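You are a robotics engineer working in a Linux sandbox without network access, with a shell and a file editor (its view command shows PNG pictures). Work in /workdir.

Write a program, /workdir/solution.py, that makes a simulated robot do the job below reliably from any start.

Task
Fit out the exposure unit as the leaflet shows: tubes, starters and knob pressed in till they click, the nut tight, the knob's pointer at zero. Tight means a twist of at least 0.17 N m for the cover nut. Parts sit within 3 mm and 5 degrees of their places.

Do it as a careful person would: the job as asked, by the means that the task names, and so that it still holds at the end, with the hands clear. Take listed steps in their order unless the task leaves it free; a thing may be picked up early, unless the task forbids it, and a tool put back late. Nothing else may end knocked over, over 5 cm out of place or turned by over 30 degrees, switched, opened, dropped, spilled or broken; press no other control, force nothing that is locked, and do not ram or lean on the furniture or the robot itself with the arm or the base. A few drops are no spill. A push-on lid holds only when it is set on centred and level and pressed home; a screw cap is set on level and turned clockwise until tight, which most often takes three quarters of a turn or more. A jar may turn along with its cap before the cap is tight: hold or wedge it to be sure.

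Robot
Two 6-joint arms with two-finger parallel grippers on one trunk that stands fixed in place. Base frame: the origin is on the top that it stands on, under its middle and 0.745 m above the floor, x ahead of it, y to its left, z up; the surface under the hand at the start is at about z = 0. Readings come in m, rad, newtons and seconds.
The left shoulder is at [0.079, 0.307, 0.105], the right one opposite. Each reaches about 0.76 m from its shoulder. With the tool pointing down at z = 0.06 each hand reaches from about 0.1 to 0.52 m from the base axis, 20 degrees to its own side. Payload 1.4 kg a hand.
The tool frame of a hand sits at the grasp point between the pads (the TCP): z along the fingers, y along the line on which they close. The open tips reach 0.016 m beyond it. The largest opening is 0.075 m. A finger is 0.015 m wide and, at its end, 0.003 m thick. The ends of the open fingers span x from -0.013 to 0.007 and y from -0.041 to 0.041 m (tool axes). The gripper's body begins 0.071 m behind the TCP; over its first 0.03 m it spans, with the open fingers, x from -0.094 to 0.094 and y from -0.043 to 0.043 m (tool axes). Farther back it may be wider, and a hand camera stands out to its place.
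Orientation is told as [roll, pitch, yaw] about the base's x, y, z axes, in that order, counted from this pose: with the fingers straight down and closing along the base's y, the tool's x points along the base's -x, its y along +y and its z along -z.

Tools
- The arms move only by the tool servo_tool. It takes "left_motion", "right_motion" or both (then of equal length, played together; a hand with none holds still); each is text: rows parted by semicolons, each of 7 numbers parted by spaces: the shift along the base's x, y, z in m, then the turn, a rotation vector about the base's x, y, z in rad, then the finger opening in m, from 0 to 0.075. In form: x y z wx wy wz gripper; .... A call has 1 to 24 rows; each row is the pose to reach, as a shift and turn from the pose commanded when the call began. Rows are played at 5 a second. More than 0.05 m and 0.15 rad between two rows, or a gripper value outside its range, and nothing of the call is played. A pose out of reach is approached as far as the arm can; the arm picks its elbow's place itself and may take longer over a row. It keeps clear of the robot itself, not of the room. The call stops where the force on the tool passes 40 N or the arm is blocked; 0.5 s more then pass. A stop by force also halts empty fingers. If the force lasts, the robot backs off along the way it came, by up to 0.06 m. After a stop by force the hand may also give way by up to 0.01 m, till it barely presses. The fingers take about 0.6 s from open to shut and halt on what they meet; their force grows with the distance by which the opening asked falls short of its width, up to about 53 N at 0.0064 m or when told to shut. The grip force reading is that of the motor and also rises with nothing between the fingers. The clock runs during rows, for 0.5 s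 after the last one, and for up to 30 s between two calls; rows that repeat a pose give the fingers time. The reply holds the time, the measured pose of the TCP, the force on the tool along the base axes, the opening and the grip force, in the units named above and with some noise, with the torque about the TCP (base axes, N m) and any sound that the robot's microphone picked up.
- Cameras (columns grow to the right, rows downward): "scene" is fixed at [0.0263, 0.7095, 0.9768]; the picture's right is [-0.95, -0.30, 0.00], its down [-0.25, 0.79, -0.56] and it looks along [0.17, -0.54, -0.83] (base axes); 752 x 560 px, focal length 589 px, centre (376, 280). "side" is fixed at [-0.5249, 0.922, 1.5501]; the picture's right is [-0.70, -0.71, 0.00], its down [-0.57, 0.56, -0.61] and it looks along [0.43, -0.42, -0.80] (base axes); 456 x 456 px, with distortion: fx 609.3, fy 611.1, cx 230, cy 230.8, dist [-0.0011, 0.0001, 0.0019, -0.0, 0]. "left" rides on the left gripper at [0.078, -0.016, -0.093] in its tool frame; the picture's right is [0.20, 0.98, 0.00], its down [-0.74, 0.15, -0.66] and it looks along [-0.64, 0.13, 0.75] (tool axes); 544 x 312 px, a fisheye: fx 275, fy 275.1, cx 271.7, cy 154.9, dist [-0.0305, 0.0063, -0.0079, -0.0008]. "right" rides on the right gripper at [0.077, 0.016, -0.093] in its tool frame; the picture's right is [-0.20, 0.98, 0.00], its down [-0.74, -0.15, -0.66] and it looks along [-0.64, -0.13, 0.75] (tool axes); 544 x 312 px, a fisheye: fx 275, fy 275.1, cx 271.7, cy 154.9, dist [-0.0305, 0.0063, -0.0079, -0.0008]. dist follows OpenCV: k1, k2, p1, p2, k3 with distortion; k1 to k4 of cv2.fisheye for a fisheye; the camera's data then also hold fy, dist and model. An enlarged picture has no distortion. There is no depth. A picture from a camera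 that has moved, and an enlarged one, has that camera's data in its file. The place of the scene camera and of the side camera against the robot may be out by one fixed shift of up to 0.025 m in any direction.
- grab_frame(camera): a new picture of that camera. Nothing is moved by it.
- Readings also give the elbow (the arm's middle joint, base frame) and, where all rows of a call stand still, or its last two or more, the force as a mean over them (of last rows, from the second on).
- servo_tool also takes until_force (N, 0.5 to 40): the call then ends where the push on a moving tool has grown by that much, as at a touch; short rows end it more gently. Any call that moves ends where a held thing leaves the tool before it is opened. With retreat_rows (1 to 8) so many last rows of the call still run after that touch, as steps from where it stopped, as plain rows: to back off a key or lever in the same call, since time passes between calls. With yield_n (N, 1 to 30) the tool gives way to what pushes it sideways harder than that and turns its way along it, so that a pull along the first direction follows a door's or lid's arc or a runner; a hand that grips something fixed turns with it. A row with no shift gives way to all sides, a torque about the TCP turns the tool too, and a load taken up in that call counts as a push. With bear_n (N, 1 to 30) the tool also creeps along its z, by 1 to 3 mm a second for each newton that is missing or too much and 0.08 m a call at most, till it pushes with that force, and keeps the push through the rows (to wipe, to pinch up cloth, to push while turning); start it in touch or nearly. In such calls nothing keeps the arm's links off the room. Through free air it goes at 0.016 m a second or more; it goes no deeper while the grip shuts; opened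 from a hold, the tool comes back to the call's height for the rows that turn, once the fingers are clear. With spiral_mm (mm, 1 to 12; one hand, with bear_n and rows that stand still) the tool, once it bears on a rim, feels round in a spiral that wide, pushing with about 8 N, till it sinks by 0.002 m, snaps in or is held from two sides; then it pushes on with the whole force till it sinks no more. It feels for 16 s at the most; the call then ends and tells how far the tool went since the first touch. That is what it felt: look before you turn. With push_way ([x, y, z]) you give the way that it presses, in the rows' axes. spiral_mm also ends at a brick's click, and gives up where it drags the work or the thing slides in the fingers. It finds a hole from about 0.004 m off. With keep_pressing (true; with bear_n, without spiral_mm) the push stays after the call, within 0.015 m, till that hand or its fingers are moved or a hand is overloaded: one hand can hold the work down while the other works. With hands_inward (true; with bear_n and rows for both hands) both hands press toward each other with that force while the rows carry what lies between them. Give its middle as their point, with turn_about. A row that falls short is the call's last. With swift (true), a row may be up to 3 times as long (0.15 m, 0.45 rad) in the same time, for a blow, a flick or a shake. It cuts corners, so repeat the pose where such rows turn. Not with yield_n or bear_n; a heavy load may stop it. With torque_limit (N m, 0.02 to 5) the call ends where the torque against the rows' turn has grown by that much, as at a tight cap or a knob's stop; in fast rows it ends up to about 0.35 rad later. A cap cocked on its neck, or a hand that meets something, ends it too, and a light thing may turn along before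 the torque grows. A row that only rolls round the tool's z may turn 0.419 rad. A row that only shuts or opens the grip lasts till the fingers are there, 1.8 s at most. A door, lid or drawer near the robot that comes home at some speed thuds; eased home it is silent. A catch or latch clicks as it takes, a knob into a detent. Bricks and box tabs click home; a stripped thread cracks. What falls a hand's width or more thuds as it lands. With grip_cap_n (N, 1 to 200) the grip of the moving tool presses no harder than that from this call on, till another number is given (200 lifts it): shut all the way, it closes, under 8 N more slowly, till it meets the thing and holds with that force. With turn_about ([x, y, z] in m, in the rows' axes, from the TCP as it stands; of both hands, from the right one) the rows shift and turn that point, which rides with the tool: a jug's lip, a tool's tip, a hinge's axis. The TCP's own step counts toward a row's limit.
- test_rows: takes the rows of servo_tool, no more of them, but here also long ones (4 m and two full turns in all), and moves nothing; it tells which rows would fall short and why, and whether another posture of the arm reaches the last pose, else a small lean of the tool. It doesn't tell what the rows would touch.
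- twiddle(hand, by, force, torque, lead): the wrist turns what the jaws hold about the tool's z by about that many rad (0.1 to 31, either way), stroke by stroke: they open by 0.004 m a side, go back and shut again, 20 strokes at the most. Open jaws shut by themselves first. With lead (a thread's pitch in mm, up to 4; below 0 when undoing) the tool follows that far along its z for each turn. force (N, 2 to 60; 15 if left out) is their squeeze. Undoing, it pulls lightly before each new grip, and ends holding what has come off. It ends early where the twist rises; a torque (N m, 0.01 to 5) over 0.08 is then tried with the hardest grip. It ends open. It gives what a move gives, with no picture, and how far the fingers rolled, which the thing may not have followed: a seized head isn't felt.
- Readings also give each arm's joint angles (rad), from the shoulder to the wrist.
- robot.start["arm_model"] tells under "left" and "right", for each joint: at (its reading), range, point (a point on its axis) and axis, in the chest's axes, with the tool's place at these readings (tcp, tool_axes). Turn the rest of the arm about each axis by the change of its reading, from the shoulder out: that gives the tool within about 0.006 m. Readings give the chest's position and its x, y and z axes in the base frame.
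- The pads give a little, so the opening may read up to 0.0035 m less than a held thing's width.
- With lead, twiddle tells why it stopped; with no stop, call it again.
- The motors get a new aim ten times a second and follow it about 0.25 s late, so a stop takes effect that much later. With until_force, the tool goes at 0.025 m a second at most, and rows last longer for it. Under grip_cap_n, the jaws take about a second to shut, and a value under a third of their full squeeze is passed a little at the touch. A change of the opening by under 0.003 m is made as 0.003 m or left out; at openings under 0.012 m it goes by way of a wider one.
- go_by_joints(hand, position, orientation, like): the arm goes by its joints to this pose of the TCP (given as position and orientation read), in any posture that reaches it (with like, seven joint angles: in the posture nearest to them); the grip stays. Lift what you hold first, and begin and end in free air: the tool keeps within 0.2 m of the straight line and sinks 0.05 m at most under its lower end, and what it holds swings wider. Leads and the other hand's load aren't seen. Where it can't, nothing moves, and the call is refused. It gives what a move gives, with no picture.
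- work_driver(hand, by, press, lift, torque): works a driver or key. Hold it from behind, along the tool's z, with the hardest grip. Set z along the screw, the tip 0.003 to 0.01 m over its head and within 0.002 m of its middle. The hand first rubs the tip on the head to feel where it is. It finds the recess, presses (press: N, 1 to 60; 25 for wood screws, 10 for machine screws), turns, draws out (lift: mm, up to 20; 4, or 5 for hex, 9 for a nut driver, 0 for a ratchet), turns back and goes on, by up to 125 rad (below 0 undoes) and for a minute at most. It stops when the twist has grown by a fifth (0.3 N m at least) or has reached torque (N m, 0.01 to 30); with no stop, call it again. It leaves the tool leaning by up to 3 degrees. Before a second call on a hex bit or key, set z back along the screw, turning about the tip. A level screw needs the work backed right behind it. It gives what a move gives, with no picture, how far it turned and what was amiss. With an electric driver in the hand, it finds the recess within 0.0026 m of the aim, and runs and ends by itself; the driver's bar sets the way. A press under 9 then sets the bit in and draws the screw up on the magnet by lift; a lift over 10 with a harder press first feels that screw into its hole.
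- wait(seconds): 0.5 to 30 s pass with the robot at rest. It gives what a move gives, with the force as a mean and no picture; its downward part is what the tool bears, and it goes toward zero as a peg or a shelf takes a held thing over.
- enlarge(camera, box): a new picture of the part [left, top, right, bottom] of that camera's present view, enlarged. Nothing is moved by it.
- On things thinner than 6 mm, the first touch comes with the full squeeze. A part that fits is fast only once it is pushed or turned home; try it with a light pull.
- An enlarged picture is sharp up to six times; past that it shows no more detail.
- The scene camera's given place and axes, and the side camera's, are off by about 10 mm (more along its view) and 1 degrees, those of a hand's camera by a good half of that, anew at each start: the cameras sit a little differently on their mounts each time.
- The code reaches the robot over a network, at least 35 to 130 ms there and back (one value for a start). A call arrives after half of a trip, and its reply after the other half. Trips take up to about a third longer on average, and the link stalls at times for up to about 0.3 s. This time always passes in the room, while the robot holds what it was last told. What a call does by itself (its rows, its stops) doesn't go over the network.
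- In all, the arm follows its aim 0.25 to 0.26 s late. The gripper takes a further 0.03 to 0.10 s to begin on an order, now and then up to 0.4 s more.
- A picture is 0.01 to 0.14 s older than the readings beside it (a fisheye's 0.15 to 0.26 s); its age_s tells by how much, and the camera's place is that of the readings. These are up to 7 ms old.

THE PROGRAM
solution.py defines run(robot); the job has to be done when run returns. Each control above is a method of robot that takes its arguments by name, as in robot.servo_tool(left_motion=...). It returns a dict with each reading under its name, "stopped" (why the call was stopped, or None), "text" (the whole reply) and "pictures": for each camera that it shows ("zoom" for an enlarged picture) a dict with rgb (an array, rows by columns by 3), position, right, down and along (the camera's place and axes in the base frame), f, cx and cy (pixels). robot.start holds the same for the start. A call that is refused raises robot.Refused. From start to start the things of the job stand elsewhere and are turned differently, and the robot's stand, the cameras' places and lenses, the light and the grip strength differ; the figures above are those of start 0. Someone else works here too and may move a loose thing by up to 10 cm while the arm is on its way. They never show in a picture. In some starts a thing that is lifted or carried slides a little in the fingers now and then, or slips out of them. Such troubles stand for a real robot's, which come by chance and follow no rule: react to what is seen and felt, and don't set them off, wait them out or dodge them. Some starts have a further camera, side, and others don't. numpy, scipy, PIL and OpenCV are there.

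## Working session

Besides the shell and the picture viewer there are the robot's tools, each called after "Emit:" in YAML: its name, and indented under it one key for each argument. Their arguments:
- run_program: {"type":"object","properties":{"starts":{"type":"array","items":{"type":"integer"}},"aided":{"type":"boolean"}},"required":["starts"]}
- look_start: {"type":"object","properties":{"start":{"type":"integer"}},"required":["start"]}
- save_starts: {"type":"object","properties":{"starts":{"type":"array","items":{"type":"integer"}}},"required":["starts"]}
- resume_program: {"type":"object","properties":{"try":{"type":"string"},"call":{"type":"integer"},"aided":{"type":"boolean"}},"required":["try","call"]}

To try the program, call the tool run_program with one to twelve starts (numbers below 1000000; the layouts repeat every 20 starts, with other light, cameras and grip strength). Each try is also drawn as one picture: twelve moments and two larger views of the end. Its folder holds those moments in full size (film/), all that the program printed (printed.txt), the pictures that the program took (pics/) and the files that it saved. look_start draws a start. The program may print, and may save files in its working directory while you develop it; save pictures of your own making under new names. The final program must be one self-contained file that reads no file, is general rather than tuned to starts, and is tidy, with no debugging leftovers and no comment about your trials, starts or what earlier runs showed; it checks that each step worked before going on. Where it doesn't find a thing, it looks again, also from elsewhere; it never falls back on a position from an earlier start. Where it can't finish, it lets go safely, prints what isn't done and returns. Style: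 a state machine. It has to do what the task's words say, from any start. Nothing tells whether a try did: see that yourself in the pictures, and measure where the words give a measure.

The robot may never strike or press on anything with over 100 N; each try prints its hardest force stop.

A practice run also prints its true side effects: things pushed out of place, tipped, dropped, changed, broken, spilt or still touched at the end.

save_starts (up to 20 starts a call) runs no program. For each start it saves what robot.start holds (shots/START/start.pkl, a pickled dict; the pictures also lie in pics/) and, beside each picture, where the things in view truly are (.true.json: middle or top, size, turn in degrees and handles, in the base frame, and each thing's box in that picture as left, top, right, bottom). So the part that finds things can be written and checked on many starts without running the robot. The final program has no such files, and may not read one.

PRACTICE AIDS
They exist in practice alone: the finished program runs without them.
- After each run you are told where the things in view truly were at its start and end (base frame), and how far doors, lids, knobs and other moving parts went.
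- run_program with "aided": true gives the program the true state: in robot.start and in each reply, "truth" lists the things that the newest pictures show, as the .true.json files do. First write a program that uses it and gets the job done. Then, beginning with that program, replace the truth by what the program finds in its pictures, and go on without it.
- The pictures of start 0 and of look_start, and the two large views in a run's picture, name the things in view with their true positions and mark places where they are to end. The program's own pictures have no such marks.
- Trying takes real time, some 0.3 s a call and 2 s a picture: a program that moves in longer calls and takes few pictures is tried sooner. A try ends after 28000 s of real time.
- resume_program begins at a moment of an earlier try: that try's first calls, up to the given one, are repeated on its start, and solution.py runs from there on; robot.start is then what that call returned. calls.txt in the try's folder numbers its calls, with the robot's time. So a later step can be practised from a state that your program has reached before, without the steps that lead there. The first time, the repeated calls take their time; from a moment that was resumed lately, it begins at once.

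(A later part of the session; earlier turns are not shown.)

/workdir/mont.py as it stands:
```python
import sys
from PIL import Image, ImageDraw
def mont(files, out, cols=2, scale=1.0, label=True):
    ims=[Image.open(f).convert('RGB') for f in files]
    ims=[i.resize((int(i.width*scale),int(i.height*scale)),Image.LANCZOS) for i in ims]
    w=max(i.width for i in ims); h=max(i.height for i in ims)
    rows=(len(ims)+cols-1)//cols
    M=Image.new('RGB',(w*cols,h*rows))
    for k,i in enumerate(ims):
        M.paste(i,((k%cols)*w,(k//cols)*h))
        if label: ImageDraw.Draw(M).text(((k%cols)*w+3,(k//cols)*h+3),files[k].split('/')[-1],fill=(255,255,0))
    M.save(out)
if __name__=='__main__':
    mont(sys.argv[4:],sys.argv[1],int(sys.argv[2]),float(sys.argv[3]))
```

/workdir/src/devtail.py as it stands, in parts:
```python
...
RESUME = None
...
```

Emit:
run_program:
  starts: [0,1,2,3]
  aided: true

```text
start 0: the program ran to its end; ended at 1085 s after 468 calls; force stops 0; side effects: none; picture: runs/011_start0/film.png
truly, at the start (base frame, m): reflector middle [0.472, -0.3, 0.021], turned -106.0 degrees; timer cover middle [0.39, -0.117, 0.022], turned -90.0 degrees; framed pane middle [0.506, 0.464, 0.018], turned -87.0 degrees; cover nut middle [0.177, -0.223, 0.017], turned 39.0 degrees; timer knob middle [0.198, -0.288, 0.018], turned -22.0 degrees; ultraviolet tube middle [0.166, 0.425, 0.028], turned -90.0 degrees; lamp starter middle [0.289, -0.208, 0.02], turned -168.0 degrees; ultraviolet tube middle [0.202, 0.425, 0.028], turned -90.0 degrees; lamp starter middle [0.245, -0.229, 0.027], turned -90.0 degrees; ultraviolet tube middle [0.238, 0.425, 0.028], turned -90.0 degrees; lamp starter middle [0.248, -0.268, 0.02], turned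 -114.0 degrees; ultraviolet tube middle [0.274, 0.425, 0.028], turned -90.0 degrees; lamp starter middle [0.233, -0.361, 0.02], turned 162.0 degrees; tube rest middle [0.22, 0.425, 0.018], turned -90.0 degrees; exposure unit job board middle [0.42, 0.1, 0.005], turned -90.0 degrees; exposure unit middle [0.33, 0.1, 0.042], turned -90.0 degrees
truly, at the end (base frame, m): reflector middle [0.472, -0.3, 0.021], turned -106.0 degrees; timer cover middle [0.331, -0.023, 0.069], turned -90.0 degrees; framed pane middle [0.506, 0.464, 0.018], turned -87.0 degrees; cover nut middle [0.33, -0.022, 0.072], turned 75.0 degrees; timer knob middle [0.275, -0.023, 0.073], turned -90.0 degrees; ultraviolet tube middle [0.166, 0.425, 0.028], turned -90.0 degrees; lamp starter middle [0.289, -0.208, 0.02], turned -168.0 degrees; ultraviolet tube middle [0.202, 0.425, 0.028], turned -90.0 degrees; lamp starter middle [0.354, -0.022, 0.035], turned -105.0 degrees; ultraviolet tube middle [0.238, 0.425, 0.028], turned -90.0 degrees; lamp starter middle [0.248, -0.268, 0.02], turned -114.0 degrees; ultraviolet tube middle [0.274, 0.425, 0.028], turned -90.0 degrees; lamp starter middle [0.261, -0.022, 0.035], turned 144.0 degrees; tube rest middle [0.22, 0.425, 0.018], turned -90.0 degrees; exposure unit middle [0.33, 0.1, 0.042], turned -90.0 degrees; exposure unit job board middle [0.42, 0.1, 0.005], turned -90.0 degrees
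Not fitted: reflector (1), tube (4), starter (2), pane (1)
calls 468 t 1084 cpu 168 mem 318

start 1: the program ran to its end; ended at 1081 s after 468 calls; force stops 0; side effects: none; picture: runs/011_start1/film.png
truly, at the start (base frame, m): reflector middle [0.429, -0.336, 0.021], turned -45.0 degrees; timer cover middle [0.39, -0.117, 0.022], turned -90.0 degrees; framed pane middle [0.431, 0.502, 0.018], turned 103.0 degrees; cover nut middle [0.183, -0.128, 0.017], turned 113.0 degrees; timer knob middle [0.194, -0.299, 0.018], turned 32.0 degrees; ultraviolet tube middle [0.166, 0.425, 0.028], turned -90.0 degrees; lamp starter middle [0.241, -0.098, 0.02], turned -138.0 degrees; ultraviolet tube middle [0.202, 0.425, 0.028], turned -90.0 degrees; lamp starter middle [0.228, -0.16, 0.02], turned -176.0 degrees; ultraviolet tube middle [0.238, 0.425, 0.028], turned -90.0 degrees; lamp starter middle [0.262, -0.282, 0.02], turned -164.0 degrees; ultraviolet tube middle [0.274, 0.425, 0.028], turned -90.0 degrees; lamp starter middle [0.232, -0.398, 0.011], turned -100.0 degrees; tube rest middle [0.22, 0.425, 0.018], turned -90.0 degrees; exposure unit middle [0.33, 0.1, 0.042], turned -90.0 degrees; exposure unit job board middle [0.42, 0.1, 0.005], turned -90.0 degrees
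truly, at the end (base frame, m): reflector middle [0.429, -0.336, 0.021], turned -45.0 degrees; timer cover middle [0.33, -0.023, 0.069], turned -90.0 degrees; framed pane middle [0.431, 0.502, 0.018], turned 103.0 degrees; cover nut middle [0.33, -0.022, 0.072], turned 79.0 degrees; timer knob middle [0.274, -0.023, 0.073], turned -90.0 degrees; ultraviolet tube middle [0.166, 0.425, 0.028], turned -90.0 degrees; lamp starter middle [0.354, -0.022, 0.035], turned 177.0 degrees; ultraviolet tube middle [0.202, 0.425, 0.028], turned -90.0 degrees; lamp starter middle [0.228, -0.16, 0.02], turned -176.0 degrees; ultraviolet tube middle [0.238, 0.425, 0.028], turned -90.0 degrees; lamp starter middle [0.306, -0.022, 0.035], turned 157.0 degrees; ultraviolet tube middle [0.274, 0.425, 0.028], turned -90.0 degrees; lamp starter middle [0.232, -0.398, 0.011], turned -100.0 degrees; tube rest middle [0.22, 0.425, 0.018], turned -90.0 degrees; exposure unit middle [0.33, 0.1, 0.042], turned -90.0 degrees; exposure unit job board middle [0.42, 0.1, 0.005], turned -90.0 degrees
Not fitted: reflector (1), tube (4), starter (2), pane (1)
calls 468 t 1081 cpu 168 mem 316

start 2: the program ran to its end; ended at 1519 s after 672 calls; force stops 0; side effects: none; picture: runs/011_start2/film.png
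truly, at the start (base frame, m): reflector middle [0.468, -0.276, 0.021], turned -20.0 degrees; timer cover middle [0.44, -0.067, 0.022], turned -90.0 degrees; framed pane middle [0.541, 0.527, 0.018], turned -58.0 degrees; cover nut middle [0.195, -0.081, 0.017], turned 61.0 degrees; timer knob middle [0.194, -0.234, 0.018], turned 126.0 degrees; ultraviolet tube middle [0.216, 0.475, 0.028], turned -90.0 degrees; lamp starter middle [0.27, -0.079, 0.02], turned -108.0 degrees; ultraviolet tube middle [0.252, 0.475, 0.028], turned -90.0 degrees; lamp starter middle [0.277, -0.17, 0.02], turned -109.0 degrees; ultraviolet tube middle [0.288, 0.475, 0.028], turned -90.0 degrees; lamp starter middle [0.321, -0.233, 0.02], turned -64.0 degrees; ultraviolet tube middle [0.324, 0.475, 0.028], turned -90.0 degrees; lamp starter middle [0.321, -0.407, 0.011], turned -67.0 degrees; tube rest middle [0.27, 0.475, 0.018], turned -90.0 degrees; exposure unit middle [0.38, 0.15, 0.042], turned -90.0 degrees; exposure unit job board middle [0.47, 0.15, 0.005], turned -90.0 degrees
truly, at the end (base frame, m): reflector middle [0.468, -0.276, 0.021], turned -20.0 degrees; timer cover middle [0.379, 0.029, 0.069], turned -90.0 degrees; framed pane middle [0.541, 0.527, 0.018], turned -58.0 degrees; cover nut middle [0.38, 0.028, 0.073], turned -99.0 degrees; timer knob middle [0.323, 0.029, 0.074], turned -92.0 degrees; ultraviolet tube middle [0.216, 0.475, 0.028], turned -90.0 degrees; lamp starter middle [0.404, 0.028, 0.035], turned -152.0 degrees; ultraviolet tube middle [0.252, 0.475, 0.028], turned -90.0 degrees; lamp starter middle [0.356, 0.028, 0.035], turned 132.0 degrees; ultraviolet tube middle [0.288, 0.475, 0.028], turned -90.0 degrees; lamp starter middle [0.321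, -0.233, 0.02], turned -64.0 degrees; ultraviolet tube middle [0.324, 0.475, 0.028], turned -90.0 degrees; lamp starter middle [0.321, -0.407, 0.011], turned -67.0 degrees; tube rest middle [0.27, 0.475, 0.018], turned -90.0 degrees; exposure unit middle [0.38, 0.15, 0.042], turned -90.0 degrees; exposure unit job board middle [0.47, 0.15, 0.005], turned -90.0 degrees
Setback: the starter is not where it was.
Setback: the timer cover is not where it was.
Setback: the nut does not go in.
Not fitted: reflector (1), tube (4), starter (2), pane (1)
calls 672 t 1519 cpu 257 mem 319

start 3: the program ran to its end; ended at 1616 s after 675 calls; force stops 1, the hardest at 40 N; side effects: none; picture: runs/011_start3/film.png
truly, at the start (base frame, m): reflector middle [0.45, -0.155, 0.021], turned -54.0 degrees; timer cover middle [0.44, 0.033, 0.022], turned -90.0 degrees; framed pane middle [0.503, 0.646, 0.018], turned -69.0 degrees; cover nut middle [0.169, -0.039, 0.011], turned 85.0 degrees; timer knob middle [0.24, -0.166, 0.018], turned -173.0 degrees; ultraviolet tube middle [0.216, 0.575, 0.028], turned -90.0 degrees; lamp starter middle [0.274, 0.048, 0.02], turned 152.0 degrees; ultraviolet tube middle [0.252, 0.575, 0.028], turned -90.0 degrees; lamp starter middle [0.295, -0.079, 0.027], turned -90.0 degrees; ultraviolet tube middle [0.288, 0.575, 0.028], turned -90.0 degrees; lamp starter middle [0.295, -0.133, 0.027], turned -90.0 degrees; ultraviolet tube middle [0.324, 0.575, 0.028], turned -90.0 degrees; lamp starter middle [0.285, -0.196, 0.02], turned 49.0 degrees; exposure unit middle [0.38, 0.25, 0.042], turned -90.0 degrees; exposure unit job board middle [0.47, 0.25, 0.005], turned -90.0 degrees; exposure unit leaflet middle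 [0.651, 0.25, 0.142], turned -90.0 degrees
truly, at the end (base frame, m): reflector middle [0.45, -0.155, 0.021], turned -54.0 degrees; timer cover middle [0.38, 0.127, 0.069], turned -90.0 degrees; framed pane middle [0.503, 0.646, 0.018], turned -69.0 degrees; cover nut middle [0.38, 0.128, 0.072], turned 123.0 degrees; timer knob middle [0.324, 0.128, 0.073], turned -94.0 degrees; ultraviolet tube middle [0.216, 0.575, 0.028], turned -90.0 degrees; lamp starter middle [0.311, 0.128, 0.035], turned -121.0 degrees; ultraviolet tube middle [0.252, 0.575, 0.028], turned -90.0 degrees; lamp starter middle [0.296, -0.103, 0.027], turned -89.0 degrees; ultraviolet tube middle [0.288, 0.575, 0.028], turned -90.0 degrees; lamp starter middle [0.356, 0.128, 0.035], turned -45.0 degrees; ultraviolet tube middle [0.324, 0.575, 0.028], turned -90.0 degrees; lamp starter middle [0.285, -0.196, 0.02], turned 49.0 degrees; tube rest middle [0.27, 0.575, 0.018], turned -90.0 degrees; exposure unit middle [0.38, 0.25, 0.042], turned -90.0 degrees; exposure unit job board middle [0.47, 0.25, 0.005], turned -90.0 degrees
Setback: the starter is not where it was.
Setback: the left arm was stopped: stopped in row 1 (left hand): the force on the tool passed its limit at 40 N (the readings are from after the stop); the commanded pose is now the measured one.
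Not fitted: reflector (1), tube (4), starter (2), pane (1)
calls 675 t 1616 cpu 232 mem 317
```

```bash
cd /workdir
for s in 0 1 2 3; do echo == $s; grep -E "LIMIT|ARC|NUT|crack" runs/011_start$s/log.txt | cut -c1-120 | sed 's/, (0.042, -90.0, 0)//' | tr '\n' ' '; echo; done; awk '/ARC/{p=1} /STATE check/{p=0} p' runs/011_start1/log.txt | grep -E "turn|fine" | sed -E 's/ +/ /g' | awk 'NR<=5 || /fine/ {print; next} {a[NR]=$0} END{}' | cut -c1-140;  awk '/ARC/{p=1} /STATE check/{p=0} p' runs/011_start1/log.txt | grep -E "turn" | awk '{printf "%s:%s ", $3, $5} END{print ""}'
```

```text
== 0
[253] ARC right 31 z [-0.0696  0.1205 -0.9903] roll [-1.2766  1.2434] [258] NUT [(0.078, 98.0, 0)] [267] NUT [(0.078, -52.0, 0)] [277] NUT [(0.077, 172.0, 0)] [287] NUT [(0.077, 37.0, 0)] [297] NUT [(0.076, -99.0, 0)] [307] NUT [(0.076, 115.0, 0)] [317] NUT [(0.076, -34.0, 0)] [327] NUT [(0.075, 172.0, 0)] [337] NUT [(0.075, 37.0, 0)] [347] NUT [(0.074, -104.0, 0)] [357] NUT [(0.074, 107.0, 0)] [367] NUT [(0.074, -43.0, 0)] [377] NUT [(0.073, 171.0, 0)] [387] NUT [(0.073, 37.0, 0)] [397] NUT [(0.072, -98.0, 0)] [407] NUT [(0.072, 125.0, 0)] [414] NUT [(0.072, 87.0, 0)] [415] LIMIT 0.3 /workdir/runs/011_start0 [435] NUT [(0.072, 75.0, 0)] 
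== 1
[244] ARC right 31 z [-0.0696  0.1205 -0.9903] roll [-1.2221  1.2948] [249] NUT [(0.078, 107.0, 0)] [258] NUT [(0.078, -44.0, 0)] [268] NUT [(0.077, 175.0, 0)] [278] NUT [(0.077, 39.0, 0)] [288] NUT [(0.076, -97.0, 0)] [298] NUT [(0.076, 128.0, 0)] [308] NUT [(0.076, -7.0, 0)] [318] NUT [(0.075, -142.0, 0)] [328] NUT [(0.075, 83.0, 0)] [338] NUT [(0.074, -64.0, 0)] [348] NUT [(0.074, 146.0, 0)] [358] NUT [(0.074, -7.0, 0)] [368] NUT [(0.073, -144.0, 0)] [378] NUT [(0.073, 68.0, 0)] [388] NUT [(0.072, -83.0, 0)] [398] NUT [(0.072, 128.0, 0)] [405] NUT [(0.072, 99.0, 0)] [406] LIMIT 0.5 /workdir/runs/011_start1 [425] NUT [(0.072, 79.0, 0)] 
== 2
[398] ARC left 25 z [ 0.2498  0.1165 -0.9613] roll [ 1.1172 -0.9684] [403] NUT [(0.078, 73.0, 0)] [411] NUT [(0.078, -46.0, 0)] [420] NUT [(0.077, -163.0, 0)] [429] NUT [(0.077, 77.0, 0)] [438] NUT [(0.077, -41.0, 0)] [447] NUT [(0.076, -162.0, 0)] [456] NUT [(0.076, 77.0, 0)] [465] NUT [(0.076, -43.0, 0)] [474] NUT [(0.075, -163.0, 0)] [483] NUT [(0.075, 76.0, 0)] [492] NUT [(0.075, -42.0, 0)] [501] NUT [(0.074, -162.0, 0)] [510] NUT [(0.074, 77.0, 0)] [519] NUT [(0.074, -42.0, 0)] [528] NUT [(0.073, -162.0, 0)] [537] NUT [(0.073, 77.0, 0)] [546] NUT [(0.073, -41.0, 0)] [548] LIMIT 0.9 /workdir/runs/011_start2 [592] NUT [(0.073, -99.0, 0)] 
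== 3
[416] ARC left 31 z [ 0.0984  0.0984 -0.9903] roll [ 1.222  -1.2916] [421] NUT [(0.078, 173.0, 0)] [430] NUT [(0.078, 23.0, 0)] [440] NUT [(0.077, -127.0, 0)] [450] NUT [(0.077, 87.0, 0)] [460] NUT [(0.076, -63.0, 0)] [470] NUT [(0.076, 143.0, 0)] [480] NUT [(0.075, -1.0, 0)] [490] NUT [(0.075, -151.0, 0)] [500] NUT [(0.075, 53.0, 0)] [510] NUT [(0.074, -95.0, 0)] [520] NUT [(0.074, 116.0, 0)] [530] NUT [(0.073, -37.0, 0)] [540] NUT [(0.073, -174.0, 0)] [550] NUT [(0.073, 38.0, 0)] [560] NUT [(0.072, -113.0, 0)] [568] NUT [(0.072, 160.0, 0)] [569] LIMIT 1.5 /workdir/runs/011_start3 [613] NUT [(0.072, 123.0, 0)] 
[252] turn 0 twist 0.08 lag [-0.008 0.025 -0.006 -0.029 0.021 0.021] F [-1.8 -1.7 1.1] off (-1.4 -0.1 3.5) w 0.0227
[253] turn 6 twist 0.07 lag [-0.011 0.038 -0.011 -0.036 0.012 0.014] F [-3.2 -2.8 2.2] off (-2.4 0.3 3.5) w 0.0227
[254] turn 12 twist 0.11 lag [-0.012 0.049 0.019 0.01 0.018 0.015] F [-2.3 -2.1 5.8] off (-3.3 1.0 2.4) w 0.0224
[255] turn 18 twist 0.06 lag [-0.011 -0.012 0.031 0.002 0.022 0.017] F [1.7 3.5 4.7] off (-3.2 1.5 3.5) w 0.0224
[256] turn 24 twist 0.07 lag [-0.012 -0.011 0.04 0.003 0.025 0.019] F [1.8 3.6 3.9] off (-3.4 1.9 3.1) w 0.0224
[408] fine 0.025 yaw 0.006 twist 0.17 lag [ 0.007 -0.041 0.066 -0.037 -0.021 0.044] F [4.5 2.3 0.6] off (-0.4 -1.5 1.7) w 0.0213
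[409] fine 0.050 yaw -0.019 twist 0.24 lag [-0.008 -0.038 0.067 -0.048 -0.025 0.043] F [3.3 3.7 2.1] off (-0.3 -1.4 1.5) w 0.0213
[410] fine 0.075 yaw -0.040 twist 0.23 lag [-0.009 0.023 0.062 -0.054 -0.026 0.048] F [ 0.2 -0.5 6.2] off (-0.5 -1.3 0.7) w 0.0213
[411] fine 0.100 yaw -0.080 twist 0.27 lag [-0.007 0.005 0.014 -0.091 -0.028 0.035] F [-4.2 -5.5 -0.1] off (0.7 -1.3 1.2) w 0.0213
[412] fine 0.125 yaw -0.115 twist 0.34 lag [ 0.009 -0.038 0.049 -0.128 -0.029 0.048] F [ 2.4 -2. -0.1] off (0.9 -0.9 1.5) w 0.0213
[413] fine 0.150 yaw -0.151 twist 0.35 lag [ 0.009 -0.039 0.056 -0.136 -0.035 0.048] F [ 2.1 -0.3 1. ] off (0.7 -1.1 1.5) w 0.0213
[414] fine 0.175 yaw -0.172 twist 0.38 lag [ 0.01 -0.038 0.061 -0.142 -0.041 0.052] F [ 3. -0.8 1.1] off (0.6 -1.0 1.4) w 0.0213
[415] fine 0.200 yaw -0.198 twist 0.42 lag [ 0.01 0.02 0.061 -0.143 -0.045 0.054] F [ 1.5 -4.3 7.7] off (0.3 -0.8 0.7) w 0.0213
[416] fine 0.225 yaw -0.233 twist 0.42 lag [ 0.012 0.002 0.013 -0.17 -0.052 0.049] F [ -5.3 -10. 0. ] off (1.4 -0.9 0.8) w 0.0213
[417] fine 0.250 yaw -0.245 twist 0.47 lag [ 0.012 -0.035 0.043 -0.199 -0.058 0.055] F [ 1. -5. 0.4] off (1.3 -0.7 1.4) w 0.0213
[418] fine 0.275 yaw -0.270 twist 0.53 lag [ 0.012 -0.039 0.054 -0.209 -0.063 0.062] F [ 3.2 -3.8 2.2] off (1.2 -0.6 1.3) w 0.0213
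[419] fine 0.300 yaw -0.300 twist 0.51 lag [ 0.013 -0.035 0.052 -0.204 -0.067 0.063] F [ 1.9 -4.2 1.8] off (0.9 -0.6 1.2) w 0.0213
[420] fine 0.325 yaw -0.315 twist 0.39 lag [ 0.013 -0.001 0.017 -0.024 -0.066 0.074] F [ 0.5 -5.9 -0.2] off (-1.0 -1.4 1.3) w 0.0217
[421] fine 0.350 yaw -0.342 twist 0.58 lag [ 0.012 -0.037 0.051 -0.062 0.013 0.081] F [ 3.6 1.1 -0.6] off (-0.7 -0.8 1.5) w 0.0217
[422] fine 0.375 yaw -0.376 twist 0.64 lag [-0.009 -0.034 0.05 -0.067 0.01 0.079] F [3. 2.5 1.2] off (-1.6 -1.0 1.3) w 0.0213
0:0.08 6:0.07 12:0.11 18:0.06 24:0.07 0:0.07 6:0.07 12:0.06 18:0.06 24:0.08 0:0.07 6:0.11 12:0.06 18:0.11 24:0.10 0:0.06 6:0.10 12:0.10 18:0.06 24:0.08 0:0.08 6:0.08 12:0.04 18:0.04 24:0.08 0:0.08 6:0.07 12:0.06 18:0.07 24:0.05 0:0.07 6:0.06 12:0.07 18:0.06 24:0.06 0:0.08 6:0.07 12:0.03 18:0.10 24:0.05 0:0.05 6:0.05 12:0.09 18:0.06 24:0.07 0:0.07 6:0.08 12:0.08 18:0.09 24:0.05 0:0.06 6:0.09 12:0.09 18:0.06 24:0.07 0:0.06 6:0.05 12:0.03 18:0.06 24:0.10 0:0.09 6:0.07 12:0.06 18:0.06 24:0.06 0:0.03 6:0.05 12:0.08 18:0.07 24:0.06 0:0.07 6:0.08 12:0.09 18:0.06 24:0.07 0:0.08 6:0.19 
```

```bash
cd /workdir && for s in 0 2 3; do echo == $s;  grep -E " turn " runs/011_start$s/log.txt | awk '{print $5}' | sort | uniq -c | awk '{printf "%s:%s ", $2, $1} END{print ""}'; grep -E " turn " runs/011_start$s/log.txt | tail -7 | awk '{printf "%s:%s ", $3, $5} END{print ""}';  grep -E " fine " runs/011_start$s/log.txt | awk '{printf "%s:%s ", $5, $7} END{print ""}'; done;  for s in 0 1 2 3; do echo == $s; grep -E "STATE fetch|GROPE \(|PUSH|snap|pop|TROUBLE|RESULT|thud" runs/011_start$s/log.txt | sed -E 's/STATE fetch t [0-9]+ cpu [0-9]+/F/; s/ +/ /g; s/-> .*//; s/TEXT servo_tool \{\} None//; s/(PUSH [0-9]+).*F \[.* (.*)\]/\1 \2/' | cut -c1-80 | awk '/PUSH|snap/{printf "%s;",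 substr($0, index($0,$2)); next} {print}'; done
```

```text
== 0
0.02:4 0.03:3 0.04:11 0.05:11 0.06:20 0.07:14 0.08:7 0.09:3 0.10:3 0.22:1 
0:0.10 6:0.06 12:0.05 18:0.02 24:0.06 0:0.06 6:0.22 
-0.025:0.00 -0.050:-0.02 -0.078:-0.08 -0.103:-0.04 -0.119:0.03 -0.139:0.16 -0.168:0.18 -0.193:0.19 -0.218:0.21 -0.256:0.23 -0.273:0.28 -0.298:0.31 -0.317:0.31 -0.348:0.31 -0.371:0.32 -0.397:0.39 
== 2
0.01:1 0.02:1 0.03:5 0.04:9 0.05:8 0.06:15 0.07:13 0.08:9 0.09:3 
6:0.04 12:0.07 18:0.06 0:0.05 6:0.06 12:0.06 18:0.07 
-0.023:0.03 -0.053:0.08 -0.069:0.08 -0.100:0.04 -0.121:0.05 -0.152:0.06 -0.175:0.07 -0.202:0.08 -0.232:0.05 -0.258:0.05 -0.283:0.07 -0.312:0.06 -0.339:0.05 -0.361:0.03 -0.385:0.05 -0.411:0.05 -0.429:0.08 -0.453:0.08 -0.482:0.05 -0.503:0.06 -0.523:0.07 -0.557:0.04 -0.591:0.09 -0.614:0.06 -0.634:0.02 -0.664:0.08 -0.688:0.05 -0.711:0.06 -0.734:0.09 -0.757:0.06 -0.778:0.05 -0.807:0.09 -0.833:0.06 -0.856:0.08 -0.886:0.05 -0.907:0.08 -0.933:0.05 -0.957:0.08 -0.981:0.03 -1.002:0.07 
== 3
0.02:1 0.03:6 0.04:11 0.05:12 0.06:12 0.07:12 0.08:7 0.09:6 0.10:5 0.26:1 
6:0.08 12:0.06 18:0.03 24:0.05 0:0.04 6:0.06 12:0.26 
-0.002:0.17 -0.038:0.34 -0.072:0.28 -0.100:0.38 -0.118:0.38 -0.146:0.36 -0.172:0.42 -0.190:0.38 -0.225:0.46 -0.251:0.50 -0.276:0.50 -0.297:0.54 -0.324:0.57 -0.340:0.56 -0.374:0.68 -0.397:0.69 -0.423:0.70 -0.444:0.71 -0.469:0.76 -0.495:0.81 -0.518:0.79 -0.555:0.74 -0.574:0.80 -0.604:0.74 -0.628:0.75 -0.647:0.70 -0.678:0.75 -0.703:0.71 -0.729:0.67 -0.757:0.67 -0.780:0.68 -0.799:0.65 -0.827:0.59 -0.851:0.57 -0.873:0.55 -0.900:0.52 -0.925:0.55 -0.951:0.50 -0.991:0.45 -0.998:0.43 
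== 0
[103] F starter right cost 0.2 (-86.5 -326.1 17.0) 
[125] GROPE (0.6 0.7 0.1)(-0.3 0.0 0.0) F [3.5 1.7 2.7]
PUSH 12 12.5;['heard: snap'];PUSH 18 17.1;PUSH 23 22.1;PUSH 0 ;[134] RESULT starter truth-est (-0.0 0.0 0.5) yaw -105.0 tilt 0
[134] F starter right cost 7.6 (-93.8 -462.1 10.6) 
[160] F starter right cost 0.2 (-112.0 -254.3 17.0) 
[181] GROPE (-0.5 0.2 0.9)(0.0 0.0 -0.0) F [ 0.2 -0.1 6.5]
['heard: snap'];PUSH 12 18.2;PUSH 18 22.7;PUSH 0 6.4;[189] RESULT starter truth-est (0.0 0.0 0.5) yaw 144.0 tilt 0
[189] F timer cover right cost 1.0 (57.9 -216.8 13.0) 
[211] GROPE (0.9 -1.1 2.1)(0.1 -0.4 -0.2) F [0.1 0.4 0.1]
[216] RESULT timer cover truth-est (1.0 0.0 0.0) yaw -90.0 tilt 0
[216] F nut right cost 0.4 (-154.3 -322.1 8.0) 
[238] GROPE (3.8 1.5 11.0)(1.0 -0.8 0.0) F [2.7 1.4 5.5]
[250] GROPE (-0.1 -0.1 6.0)(0.3 0.1 -0.0) F [1.6 3.6 1.4]
[438] RESULT nut truth-est (0.0 0.0 0.0) yaw 75.0 tilt 0
[438] F knob right cost 0.5 (-133.0 -388.5 7.5) 
[457] GROPE (0.9 -0.4 0.7)(-0.3 -0.5 0.3) F [-0.6 -0.1 4. ]
['heard: snap'];PUSH 12 16.5;PUSH 18 22.5;PUSH 0 4.8;[465] RESULT knob truth-est (1.0 -1.0 0.0) yaw -90.0 tilt 0
== 1
[79] F starter right cost 7.1 (-90.2 -196.6 10.6) 
[100] F starter right cost 0.2 (-229.6 -223.6 8.0) 
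[124] GROPE (-1.0 0.7 1.1)(0.0 0.2 0.0) F [ 0.1 -0.7 5.8]
['heard: snap'];PUSH 12 17.9;PUSH 18 22.1;PUSH 0 6.2;[132] RESULT starter truth-est (-0.0 0.0 0.5) yaw 177.0 tilt 0
[132] F starter right cost 7.4 (-70.4 -378.6 12.7) 
[156] F starter right cost 0.2 (-257.1 -221.6 8.0) 
[181] GROPE (0.5 0.0 0.7)(0.4 -0.1 0.0) F [0. 0. 4.4]
PUSH 12 14.5;['heard: snap'];PUSH 18 20.8;PUSH 23 ;PUSH 0 3.6;[190] RESULT starter truth-est (-0.0 0.0 0.5) yaw 157.0 tilt 0
[190] F timer cover right cost 0.7 (57.8 -217.6 13.0) 
[215] GROPE (0.1 0.4 0.0)(0.3 -0.1 0.1) F [0.2 0.2 0.1]
[220] RESULT timer cover truth-est (0.0 -1.0 0.0) yaw -90.0 tilt 0
[220] F nut right cost 0.2 (-147.9 -227.7 8.0) 
[241] GROPE (0.7 0.4 6.7)(0.5 -0.2 0.0) F [1.2 0.8 8.2]
[428] RESULT nut truth-est (0.0 0.0 0.0) yaw 79.0 tilt 0
[428] F knob right cost 0.7 (-136.5 -401.2 7.6) 
[455] GROPE (0.1 -0.1 0.6)(0.3 -0.3 -0.2) F [ 1.8 -1.1 1.7]
PUSH 12 15.4;['heard: snap'];PUSH 18 19.6;PUSH 23 23.7;PUSH 0 2.4;[464] RESULT knob truth-est (0.0 -1.0 0.0) yaw -90.0 tilt 0
== 2
[98] F starter right cost 7.0 (-102.3 -319.0 10.6) 
[121] F starter right cost 0.3 (-140.3 -333.4 17.0) 
[129] TROUBLE Trouble('the starter is not where it was')
[150] F starter right cost 0.4 (-137.4 -341.1 17.0) 
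[174] GROPE (0.7 0.6 0.0)(-0.1 -0.6 0.0) F [-0.5 0.3 4.1]
PUSH 12 15.1;['heard: snap'];PUSH 18 22.5;PUSH 23 26.1;PUSH 0 5.1;[183] RESULT starter truth-est (-0.0 0.0 0.5) yaw 132.0 tilt 0
[183] F starter right cost 7.6 (-109.7 -228.0 10.6) 
[205] F starter left cost 0.3 (-156.9 -278.8 17.0) 
[229] GROPE (0.7 0.6 0.9)(0.2 0.0 0.0) F [ 0. -0.4 7.5]
['heard: snap'];PUSH 12 18.3;PUSH 18 21.9;PUSH 0 5.6;[237] RESULT starter truth-est (0.0 0.0 0.5) yaw -152.0 tilt 0
[237] F timer cover right cost 1.0 (60.7 -219.2 13.0) 
[245] TROUBLE Trouble('the timer cover is not where it was')
[253] F timer cover right cost 1.4 (60.3 -218.0 13.0) 
[275] GROPE (0.7 -0.9 4.1)(0.1 -0.7 0.0) F [2. 2.4 0.2]
[279] GROPE (0.2 0.3 0.9)(0.4 0.0 0.1) F [3.1 2.2 0.6]
[284] RESULT timer cover truth-est (-1.0 1.0 0.0) yaw -90.0 tilt 0
[284] F nut left cost 0.2 (-185.7 -231.3 8.7) 
[308] GROPE (3.3 0.7 11.0)(-0.1 -1.4 -0.0) F [0.9 0.3 8.4]
[320] GROPE (3.3 0.5 10.9)(-0.4 -0.6 -0.0) F [-0.9 -1.4 8.7]
[330] GROPE (4.8 -1.7 11.0)(-1.1 -0.9 0.0) F [1.1 0.4 8.8]
[342] GROPE (5.0 -0.7 11.3)(-0.7 -1.2 0.0) F [-1.4 -0.3 6.5]
[344] TROUBLE Trouble('the nut does not go in')
[350] GROPE (1.2 -101.0 -54.2)(-0.1 -0.2 -0.0) F [ 3.9 -4. 0.6]
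[361] F nut left cost 0.8 (1.0 -223.2 8.0) 
[382] GROPE (-1.1 -5.3 10.7)(-1.0 -0.4 0.0) F [ 0. -1. 8.1]
[395] GROPE (0.1 -0.0 6.0)(-0.3 0.4 0.0) F [-0.6 -1.4 8.2]
[595] RESULT nut truth-est (0.0 0.0 1.0) yaw -99.0 tilt 0
[595] F knob right cost 0.6 (-186.5 -385.7 9.0) 
[621] GROPE (2.0 -2.2 10.3)(0.5 -0.8 -0.7) F [3. 1.2 6.9]
[632] GROPE (2.8 -2.2 10.7)(0.5 -1.0 -0.7) F [2.8 0.2 6.1]
[644] GROPE (-4.2 -0.7 10.6)(0.6 0.3 -0.2) F [1.2 0.8 6. ]
[655] GROPE (-0.7 -0.5 3.7)(0.6 -0.4 0.2) F [1.1 1.5 1.1]
PUSH 12 11.6;['heard: snap'];PUSH 18 16.8;PUSH 23 ;PUSH 0 0.7;[669] RESULT knob truth-est (-1.0 1.0 1.0) yaw -92.0 tilt 0
== 3
[102] F starter left cost 0.3 (-85.3 -383.2 17.0) 
[126] GROPE (0.0 1.6 0.4)(-0.1 -0.1 -0.0) F [-1.5 0.6 2.8]
PUSH 12 15.3;['heard: snap'];PUSH 18 23.2;PUSH 23 24.1;PUSH 0 ;[135] RESULT starter truth-est (-0.0 0.0 0.5) yaw -45.0 tilt 0
[135] F starter right cost 7.1 (-106.4 -202.6 10.6) 
[141] TROUBLE Trouble('the starter is not where it was')
[197] F starter left cost 7.6 (-165.1 -169.4 10.6) 
[221] F starter left cost 0.4 (-146.3 -33.6 17.0) 
[244] GROPE (-1.0 -0.6 1.4)(-0.4 -0.0 0.0) F [3.1 0.1 1.9]
['heard: snap'];PUSH 12 14.6;PUSH 18 18.8;PUSH 0 -0.3;[252] RESULT starter truth-est (0.0 0.0 0.5) yaw -121.0 tilt 0
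[252] F timer cover left cost 1.2 (59.1 -217.4 13.0) 
[274] GROPE (-0.3 0.4 -0.5)(-0.0 0.0 -0.2) F [ 0.1 -1.4 4.4]
[279] RESULT timer cover truth-est (-1.0 0.0 0.0) yaw -90.0 tilt 0
[279] F nut right cost 13.1 (-210.9 -290.1 2.8) 
[300] F nut right cost 7.0 (-141.6 -337.1 11.8) 
[320] F nut left cost 0.2 (-79.0 -305.6 8.0) 
[334] TROUBLE Trouble('the left arm was stopped: stopped in row 1 (left hand): t
[393] F nut left cost 0.6 (-80.9 -307.2 8.0) 
[413] GROPE (0.1 -0.0 6.2)(-0.6 0.2 -0.0) F [4. 0.3 3.3]
[616] RESULT nut truth-est (0.0 0.0 0.0) yaw 123.0 tilt 0
[616] F knob right cost 0.3 (-141.1 -417.2 9.0) 
[638] GROPE (-0.8 4.6 10.5)(1.7 -0.4 0.3) F [1.6 2.5 6.1]
[647] GROPE (2.0 -0.1 10.8)(0.8 -1.1 -0.3) F [1.7 1.8 6.1]
[659] GROPE (-0.8 -1.6 2.6)(-0.4 -0.1 0.1) F [2.4 3.2 5. ]
PUSH 12 13.3;['heard: snap'];PUSH 18 18.9;PUSH 23 23.1;PUSH 0 2.8;[672] RESULT knob truth-est (0.0 0.0 0.0) yaw -94.0 tilt 0
```

```bash
cd /workdir && for s in 0 1 2 3; do echo == $s; awk '/STATE fetch/{p=($0 ~ /nut|knob/); if(p) print $8,$9,$(NF-3),$(NF-2),$(NF-1),$NF} p' runs/011_start$s/log.txt | grep -E "^(nut|knob)|OFFSET|HOLD|home |GROPE \(" | awk '/HOLD/{h=$0; next} /home /{hm=$0; next} /OFFSET/{o=$0; next} /GROPE/{sub(/.*OFFSET /,"",o); sub(/.*truth-est /,"",h); sub(/ yaw.*/,"",h); sub(/.*-> /,"",hm); sub(/\)\(.*/,")",hm); sub(/\)\(.*/,")",$0); sub(/\)\([^()]*\)$/,")",o); print "  off",o,"tru",h,"left",hm,$0; next} {print}' | sed -E 's/ +/ /g'; done
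```

```text
== 0
nut right [ 0.2387 0.1378 -0.9613]
 off (1.2 -0.2 0.0) lean (3.5 -4.2 15.8) tru (-0.1 -0.1 0.2) left (-0.3 0.1 -0.3) [238] GROPE (3.8 1.5 11.0)
 off (-0.0 -0.0 0.0) lean (-4.7 0.0 15.8) tru (0.5 0.5 -0.0) left (0.9 -0.3 1.5) [250] GROPE (-0.1 -0.1 6.0)
knob right [ 0.2756 0. -0.9613]
 off (-1.1 -0.5 0.0) lean (1.3 -4.7 14.8) tru (-0.4 -0.4 0.6) left (-0.4 0.3 1.0) [457] GROPE (0.9 -0.4 0.7)
== 1
nut right [ 0.2387 0.1378 -0.9613]
 off (-0.4 -1.1 0.0) lean (-0.4 -5.8 15.8) tru (-0.0 0.3 0.2) left (0.5 -0.2 -0.2) [241] GROPE (0.7 0.4 6.7)
knob right [ 0.3929 -0.1053 -0.9135]
 off (0.8 -0.9 0.0) lean (-3.4 1.6 14.8) tru (-0.4 -0.2 2.7) left (0.1 -0.5 -0.2) [455] GROPE (0.1 -0.1 0.6)
== 2
nut left [ 0.3522 -0.2034 -0.9135]
 off (0.2 1.2 0.0) lean (4.9 1.2 15.8) tru (0.6 0.3 -0.7) left (0.2 0.0 -0.2) [308] GROPE (3.3 0.7 11.0)
 off (-0.0 0.0 0.0) lean (4.0 2.3 15.8) tru (0.1 0.3 -0.1) left (-0.3 -0.4 0.4) [320] GROPE (3.3 0.5 10.9)
 off (-0.0 0.0 0.0) lean (4.0 -2.3 15.8) tru (0.9 0.0 -0.1) left (-0.9 0.2 -0.7) [330] GROPE (4.8 -1.7 11.0)
 off (0.0 -0.0 0.0) lean (4.7 0.0 15.8) tru (0.3 -0.3 -0.5) left (-0.6 -0.2 -0.5) [342] GROPE (5.0 -0.7 11.3)
 off (0.0 -0.0 0.0) lean (4.7 0.0 15.8) tru (0.3 -0.3 -0.5) left (-0.6 -0.2 -0.5) [350] GROPE (1.2 -101.0 -54.2)
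nut left [ 0.3522 -0.2034 -0.9135]
 off (-0.7 -1.0 0.0) lean (-0.7 -5.7 15.8) tru (0.5 -0.1 -0.3) left (0.2 0.8 -0.6) [382] GROPE (-1.1 -5.3 10.7)
 off (0.0 -0.0 0.0) lean (4.0 2.3 15.8) tru (0.2 -0.4 0.0) left (-0.5 0.1 0.0) [395] GROPE (0.1 -0.0 6.0)
knob right z [-0.1053 0.3929 -0.9135]
 off (1.2 0.3 0.0) lean (1.2 -4.6 14.8) tru (0.1 0.8 -0.6) left (-0.3 0.0 -0.7) [621] GROPE (2.0 -2.2 10.3)
 off (-0.0 0.0 0.0) lean (4.2 -2.4 14.8) tru (-0.2 1.6 -0.4) left (0.1 0.5 0.9) [632] GROPE (2.8 -2.2 10.7)
 off (0.0 0.0 0.0) lean (-4.2 -2.4 14.8) tru (-0.3 1.6 -1.1) left (-0.4 -0.2 1.0) [644] GROPE (-4.2 -0.7 10.6)
 off (-0.0 0.0 0.0) lean (-4.2 -2.4 14.8) tru (0.3 1.6 -1.0) left (-0.9 0.2 1.9) [655] GROPE (-0.7 -0.5 3.7)
== 3
nut right z [-0.0859 -0.015 -0.9962]
nut right [ 0.4754 -0.4123 -0.7771]
nut left [ 0.2387 -0.1378 -0.9613]
nut left [ 0.2387 -0.1378 -0.9613]
 off (1.2 0.3 0.0) lean (3.5 4.3 15.8) tru (0.1 0.4 -0.1) left (-0.5 -0.3 -0.2) [413] GROPE (0.1 -0.0 6.2)
knob right [ 0.2034 0.3522 -0.9135]
 off (-1.2 0.2 0.0) lean (-5.4 -2.3 14.8) tru (1.0 1.1 -1.1) left (-0.2 0.4 2.3) [638] GROPE (-0.8 4.6 10.5)
 off (-0.0 -0.0 0.0) lean (4.2 -2.4 14.8) tru (0.9 0.5 -1.0) left (0.1 -1.0 0.8) [647] GROPE (2.0 -0.1 10.8)
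 off (0.0 0.0 0.0) lean (-2.4 -4.2 14.8) tru (0.3 1.5 -0.7) left (0.2 1.3 -0.3) [659] GROPE (-0.8 -1.6 2.6)
```

```bash
cd /workdir && (sed -n '/^\[119\]/,/^\[150\]/p' runs/011_start2/log.txt; echo; sed -n '/^\[237\] STATE fetch/,/^\[245\] TROUBLE/p' runs/011_start2/log.txt; echo;  sed -n '/^\[135\] STATE fetch/,/^\[197\]/p' runs/011_start3/log.txt; echo; sed -n '/^\[320\] STATE fetch/,/^\[393\]/p' runs/011_start3/log.txt) | grep -v "fingers" | sed -E 's/ +/ /g; s/ pri .*//' | cut -c1-130 | awk '/LOOK/{printf "%s ", $0; next} {print}'; python3 mont.py /tmp/m.png 3 0.6 $(ls runs/011_start2/f0129*|tail -1) $(ls runs/011_start2/f0245*|tail -1) $(ls runs/011_start3/f0141*|tail -1)
```

```text
[237] STATE fetch t 645 cpu 191 timer cover right cost 1.0 (60.7 -219.2 13.0) -> (0.0 -122.0 60.0) grip (33.2 0.0 12.6) z [ 0.5299
[242] fit f0242_045_timercover sup 0.69 n 162 moved (-0.2 2.8 -0.4)(-0.3 0.2 -0.5)
[244] slide right (-2.5 2.0 -30.6)(-0.7 0.5 0.1) left (-0.3 -1.1 -3.2)(-0.1 0.1 -0.2) F [ 0. -0.2 2.1]
[245] fit f0245_046_timercover sup 0.70 n 167 moved (-0.8 0.2 -0.2)(0.0 0.0 0.1)
[245] TROUBLE Trouble('the timer cover is not where it was')

[135] STATE fetch t 418 cpu 139 starter right cost 7.1 (-106.4 -202.6 10.6) -> (-149.8 -251.1 17.0) grip (8.8 0.0 16.6) z [ 0.7969
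[141] fit f0141_025_starter sup 0.04 n 163 moved (12.1 -6.1 0.9)(-0.1 -0.2 0.0)
[141] TROUBLE Trouble('the starter is not where it was')
[141] STATE recover t 440 cpu 139
[143] STATE survey t 444 cpu 139
[148] LOOK (-106.4 -202.6 10.0) left [150] NOTE starter (-165.1 -169.4 10.6) up 0.00 sup 0.86 truth-est (0.1 2.4 0.4) yaw 63.0 tilt 90
[151] LOOK (-40.0 -110.0 10.0) left [153] LOOK (-40.0 -330.0 10.0) left [156] LOOK (-250.0 -110.0 10.0) right [159] LOOK (-250.0 -330.0 10.0) left [161] LOOK (150.0 -110.0 10.0) left [163] LOOK (150.0 -330.0 10.0) left [165] LOOK (-40.0 110.0 10.0) left [169] LOOK (-250.0 110.0 10.0) right [171] LOOK (-40.0 -550.0 10.0) right [176] LOOK (-250.0 -550.0 10.0) left [178] LOOK (150.0 110.0 10.0) left [182] LOOK (150.0 -550.0 10.0) right [185] LOOK (-40.0 330.0 10.0) left [187] LOOK (-250.0 330.0 10.0) left [189] LOOK (150.0 330.0 10.0) left [191] LOOK (-40.0 550.0 10.0) left [193] LOOK (-250.0 550.0 10.0) left [196] LOOK (150.0 550.0 10.0) left [197] STATE choose t 589 cpu 149

[320] STATE fetch t 845 cpu 194 nut left cost 0.2 (-79.0 -305.6 8.0) -> (0.0 -122.0 67.0) grip (2.5 0.0 11.7) z [ 0.2387 -0.1378 -
[325] fit f0325_058_nut sup 0.58 n 107 moved (-0.2 1.8 -0.3)(0.1 0.1 -0.0)
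[327] slide left (-0.6 0.8 -32.4)(0.4 -0.2 0.2) left (1.3 1.9 0.6)(-0.1 -0.3 0.3) F [0.6 0.4 1.7]
[328] fit f0328_059_nut sup 0.59 n 123 moved (-1.5 -1.0 -0.2)(0.0 0.3 -0.0)
[329] slide left (-0.1 0.9 -19.6)(-0.1 0.1 0.2) left (0.4 -0.6 -15.2)(-0.0 0.3 0.2) F [ 1.2 1.7 12. ]
[333] home left (0.3 -0.6 -15.2)(-0.0 0.3 0.2) -> (0.0 1.0 -7.0)(1.9 1.0 -0.1) in 4
[334] TEXT servo_tool {} stopped in row 1 (left hand): the force on the tool passed its limit at 40 N (the readings are from after
[334] TROUBLE Trouble('the left arm was stopped: stopped in row 1 (left hand): the force on the tool passed its limit at 40 N (the
[334] STATE recover t 873 cpu 196
[338] STATE survey t 881 cpu 196
[342] LOOK (-79.9 -304.8 10.0) right [344] LOOK (-40.0 -330.0 10.0) right [348] LOOK (-250.0 -330.0 10.0) left [350] NOTE nut (-80.9 -307.2 8.0) up 1.00 sup 0.84 truth-est (0.9 1.2 -0.0) yaw 147.0 tilt 0
[351] LOOK (-40.0 -110.0 10.0) left [354] LOOK (150.0 -330.0 10.0) right [356] LOOK (-40.0 -550.0 10.0) right [358] LOOK (-250.0 -110.0 10.0) right [362] LOOK (-250.0 -550.0 10.0) left [365] LOOK (150.0 -110.0 10.0) left [368] LOOK (150.0 -550.0 10.0) right [371] LOOK (-40.0 110.0 10.0) left [375] LOOK (-250.0 110.0 10.0) right [379] LOOK (150.0 110.0 10.0) left [381] LOOK (-40.0 330.0 10.0) left [383] LOOK (-250.0 330.0 10.0) left [385] LOOK (150.0 330.0 10.0) left [387] LOOK (-40.0 550.0 10.0) left [389] LOOK (-250.0 550.0 10.0) left [392] LOOK (150.0 550.0 10.0) left [393] STATE choose t 1031 cpu 206
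```

View /tmp/m.png

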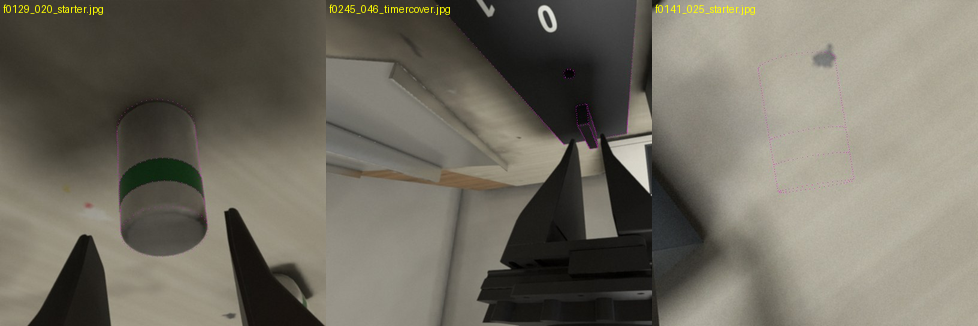

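```bash
cd /workdir && sed -n '1,/STATE choose/p' runs/011_start3/log.txt | grep -E "LOOK|NOTE|STATE" | sed -E 's/ +/ /g; s/ yaw.*//' | cut -c1-110 | awk '/LOOK/{printf "%s ", $0; next} {print}'; grep -E "f0129|f0126|f0125" runs/011_start2/log.txt | cut -c1-100; ls runs/011_start3/pics | grep -v json | sed -n 15,34p | tr '\n' ' '; python3 mont.py /tmp/m.png 3 0.7 $(ls runs/011_start3/f0325*|tail -1) $(ls runs/011_start3/f0328*|tail -1)
```

```text
[0] STATE set_up t 0 cpu 1
[5] LOOK (0.0 0.0 30.0) left [7] LOOK (0.0 0.0 30.0) left [10] LOOK (0.0 -80.0 30.0) left [14] LOOK (0.0 -80.0 30.0) left [19] LOOK (0.0 0.0 30.0) right [22] LOOK (0.0 -80.0 30.0) right [26] LOOK (0.0 -80.0 30.0) right [28] STATE survey t 72 cpu 19
[31] LOOK (-130.0 -270.0 10.0) left [33] NOTE nut (-210.9 -290.1 2.8) up -0.00 sup 0.68 truth-est (-0.1 1.1 -0.8)
[34] NOTE starter (-106.4 -202.6 10.6) up 0.00 sup 0.76 truth-est (0.4 0.6 0.4)
[34] NOTE reflector (73.3 -409.4 12.0) up 1.00 sup 0.69 truth-est (-3.3 4.4 -0.0)
[35] LOOK (-110.0 -470.0 10.0) left [37] NOTE knob (-141.1 -417.2 9.0) up 1.00 sup 0.87 truth-est (1.1 1.2 -0.0)
[38] NOTE starter (-95.9 -446.6 10.6) up 0.00 sup 0.79 truth-est (0.9 0.6 0.4)
[40] LOOK (120.0 -410.0 10.0) right [42] LOOK (50.0 -230.0 10.0) right [43] NOTE timer cover (59.1 -217.4 13.0) up 1.00 sup 0.59 truth-est (0.9 0.4 -0.0)
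[46] LOOK (-110.0 330.0 10.0) left [47] NOTE tube (-55.9 327.8 19.1) up 0.00 sup 0.86 truth-est (-0.1 -2.8 -0.1)
[47] NOTE tube (-92.0 328.0 19.1) up 0.00 sup 0.86 truth-est (-0.0 -3.0 -0.1)
[47] NOTE tube (-128.2 332.8 19.1) up 0.00 sup 0.86 truth-est (0.2 -7.8 -0.1)
[48] LOOK (130.0 380.0 10.0) left [49] NOTE pane (126.0 397.8 9.0) up 1.00 sup 0.81 truth-est (-3.0 -1.8 -0.0)
[51] LOOK (-180.0 0.0 10.0) right [55] LOOK (-250.0 -550.0 10.0) left [60] LOOK (-40.0 -550.0 10.0) right [62] LOOK (150.0 -550.0 10.0) right [65] LOOK (-250.0 -330.0 10.0) left [67] LOOK (-40.0 -330.0 10.0) left [69] LOOK (150.0 -330.0 10.0) left [71] NOTE starter (-85.3 -383.2 17.0) up 1.00 sup 0.79 truth-est (0.3 0.2 1.0)
[73] LOOK (-250.0 -110.0 10.0) right [76] LOOK (-40.0 -110.0 10.0) left [78] LOOK (150.0 -110.0 10.0) left [82] LOOK (-250.0 110.0 10.0) right [86] LOOK (-40.0 110.0 10.0) left [88] LOOK (150.0 110.0 10.0) left [90] LOOK (-250.0 330.0 10.0) left [92] LOOK (-40.0 330.0 10.0) left [94] LOOK (150.0 330.0 10.0) left [96] LOOK (-250.0 550.0 10.0) left [97] NOTE tube (-165.6 330.2 19.1) up -0.00 sup 0.83 truth-est (1.6 -5.2 -0.1)
[98] LOOK (-40.0 550.0 10.0) left [101] LOOK (150.0 550.0 10.0) left [102] STATE choose t 352 cpu 125
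[126]   fit f0126_019_starter sup 0.52 n 176 moved (-1.4 -3.2 0.2)(-0.6 0.2 -0.0) pri (4.2 4.2 1.2) 
[129]   fit f0129_020_starter sup 0.41 n 175 moved (-0.3 0.2 1.0)(-0.1 0.3 -0.0) pri (2.0 1.9 0.9) p
028_zoom.png 031_right.png 032_zoom.png 036_right.png 037_zoom.png 043_left.png 044_zoom.png 045_zoom.png 049_left.png 050_zoom.png 051_zoom.png 056_right.png 059_right.png 064_left.png 067_left.png 071_right.png 076_left.png 083_right.png 085_right.png 089_left.png 
```

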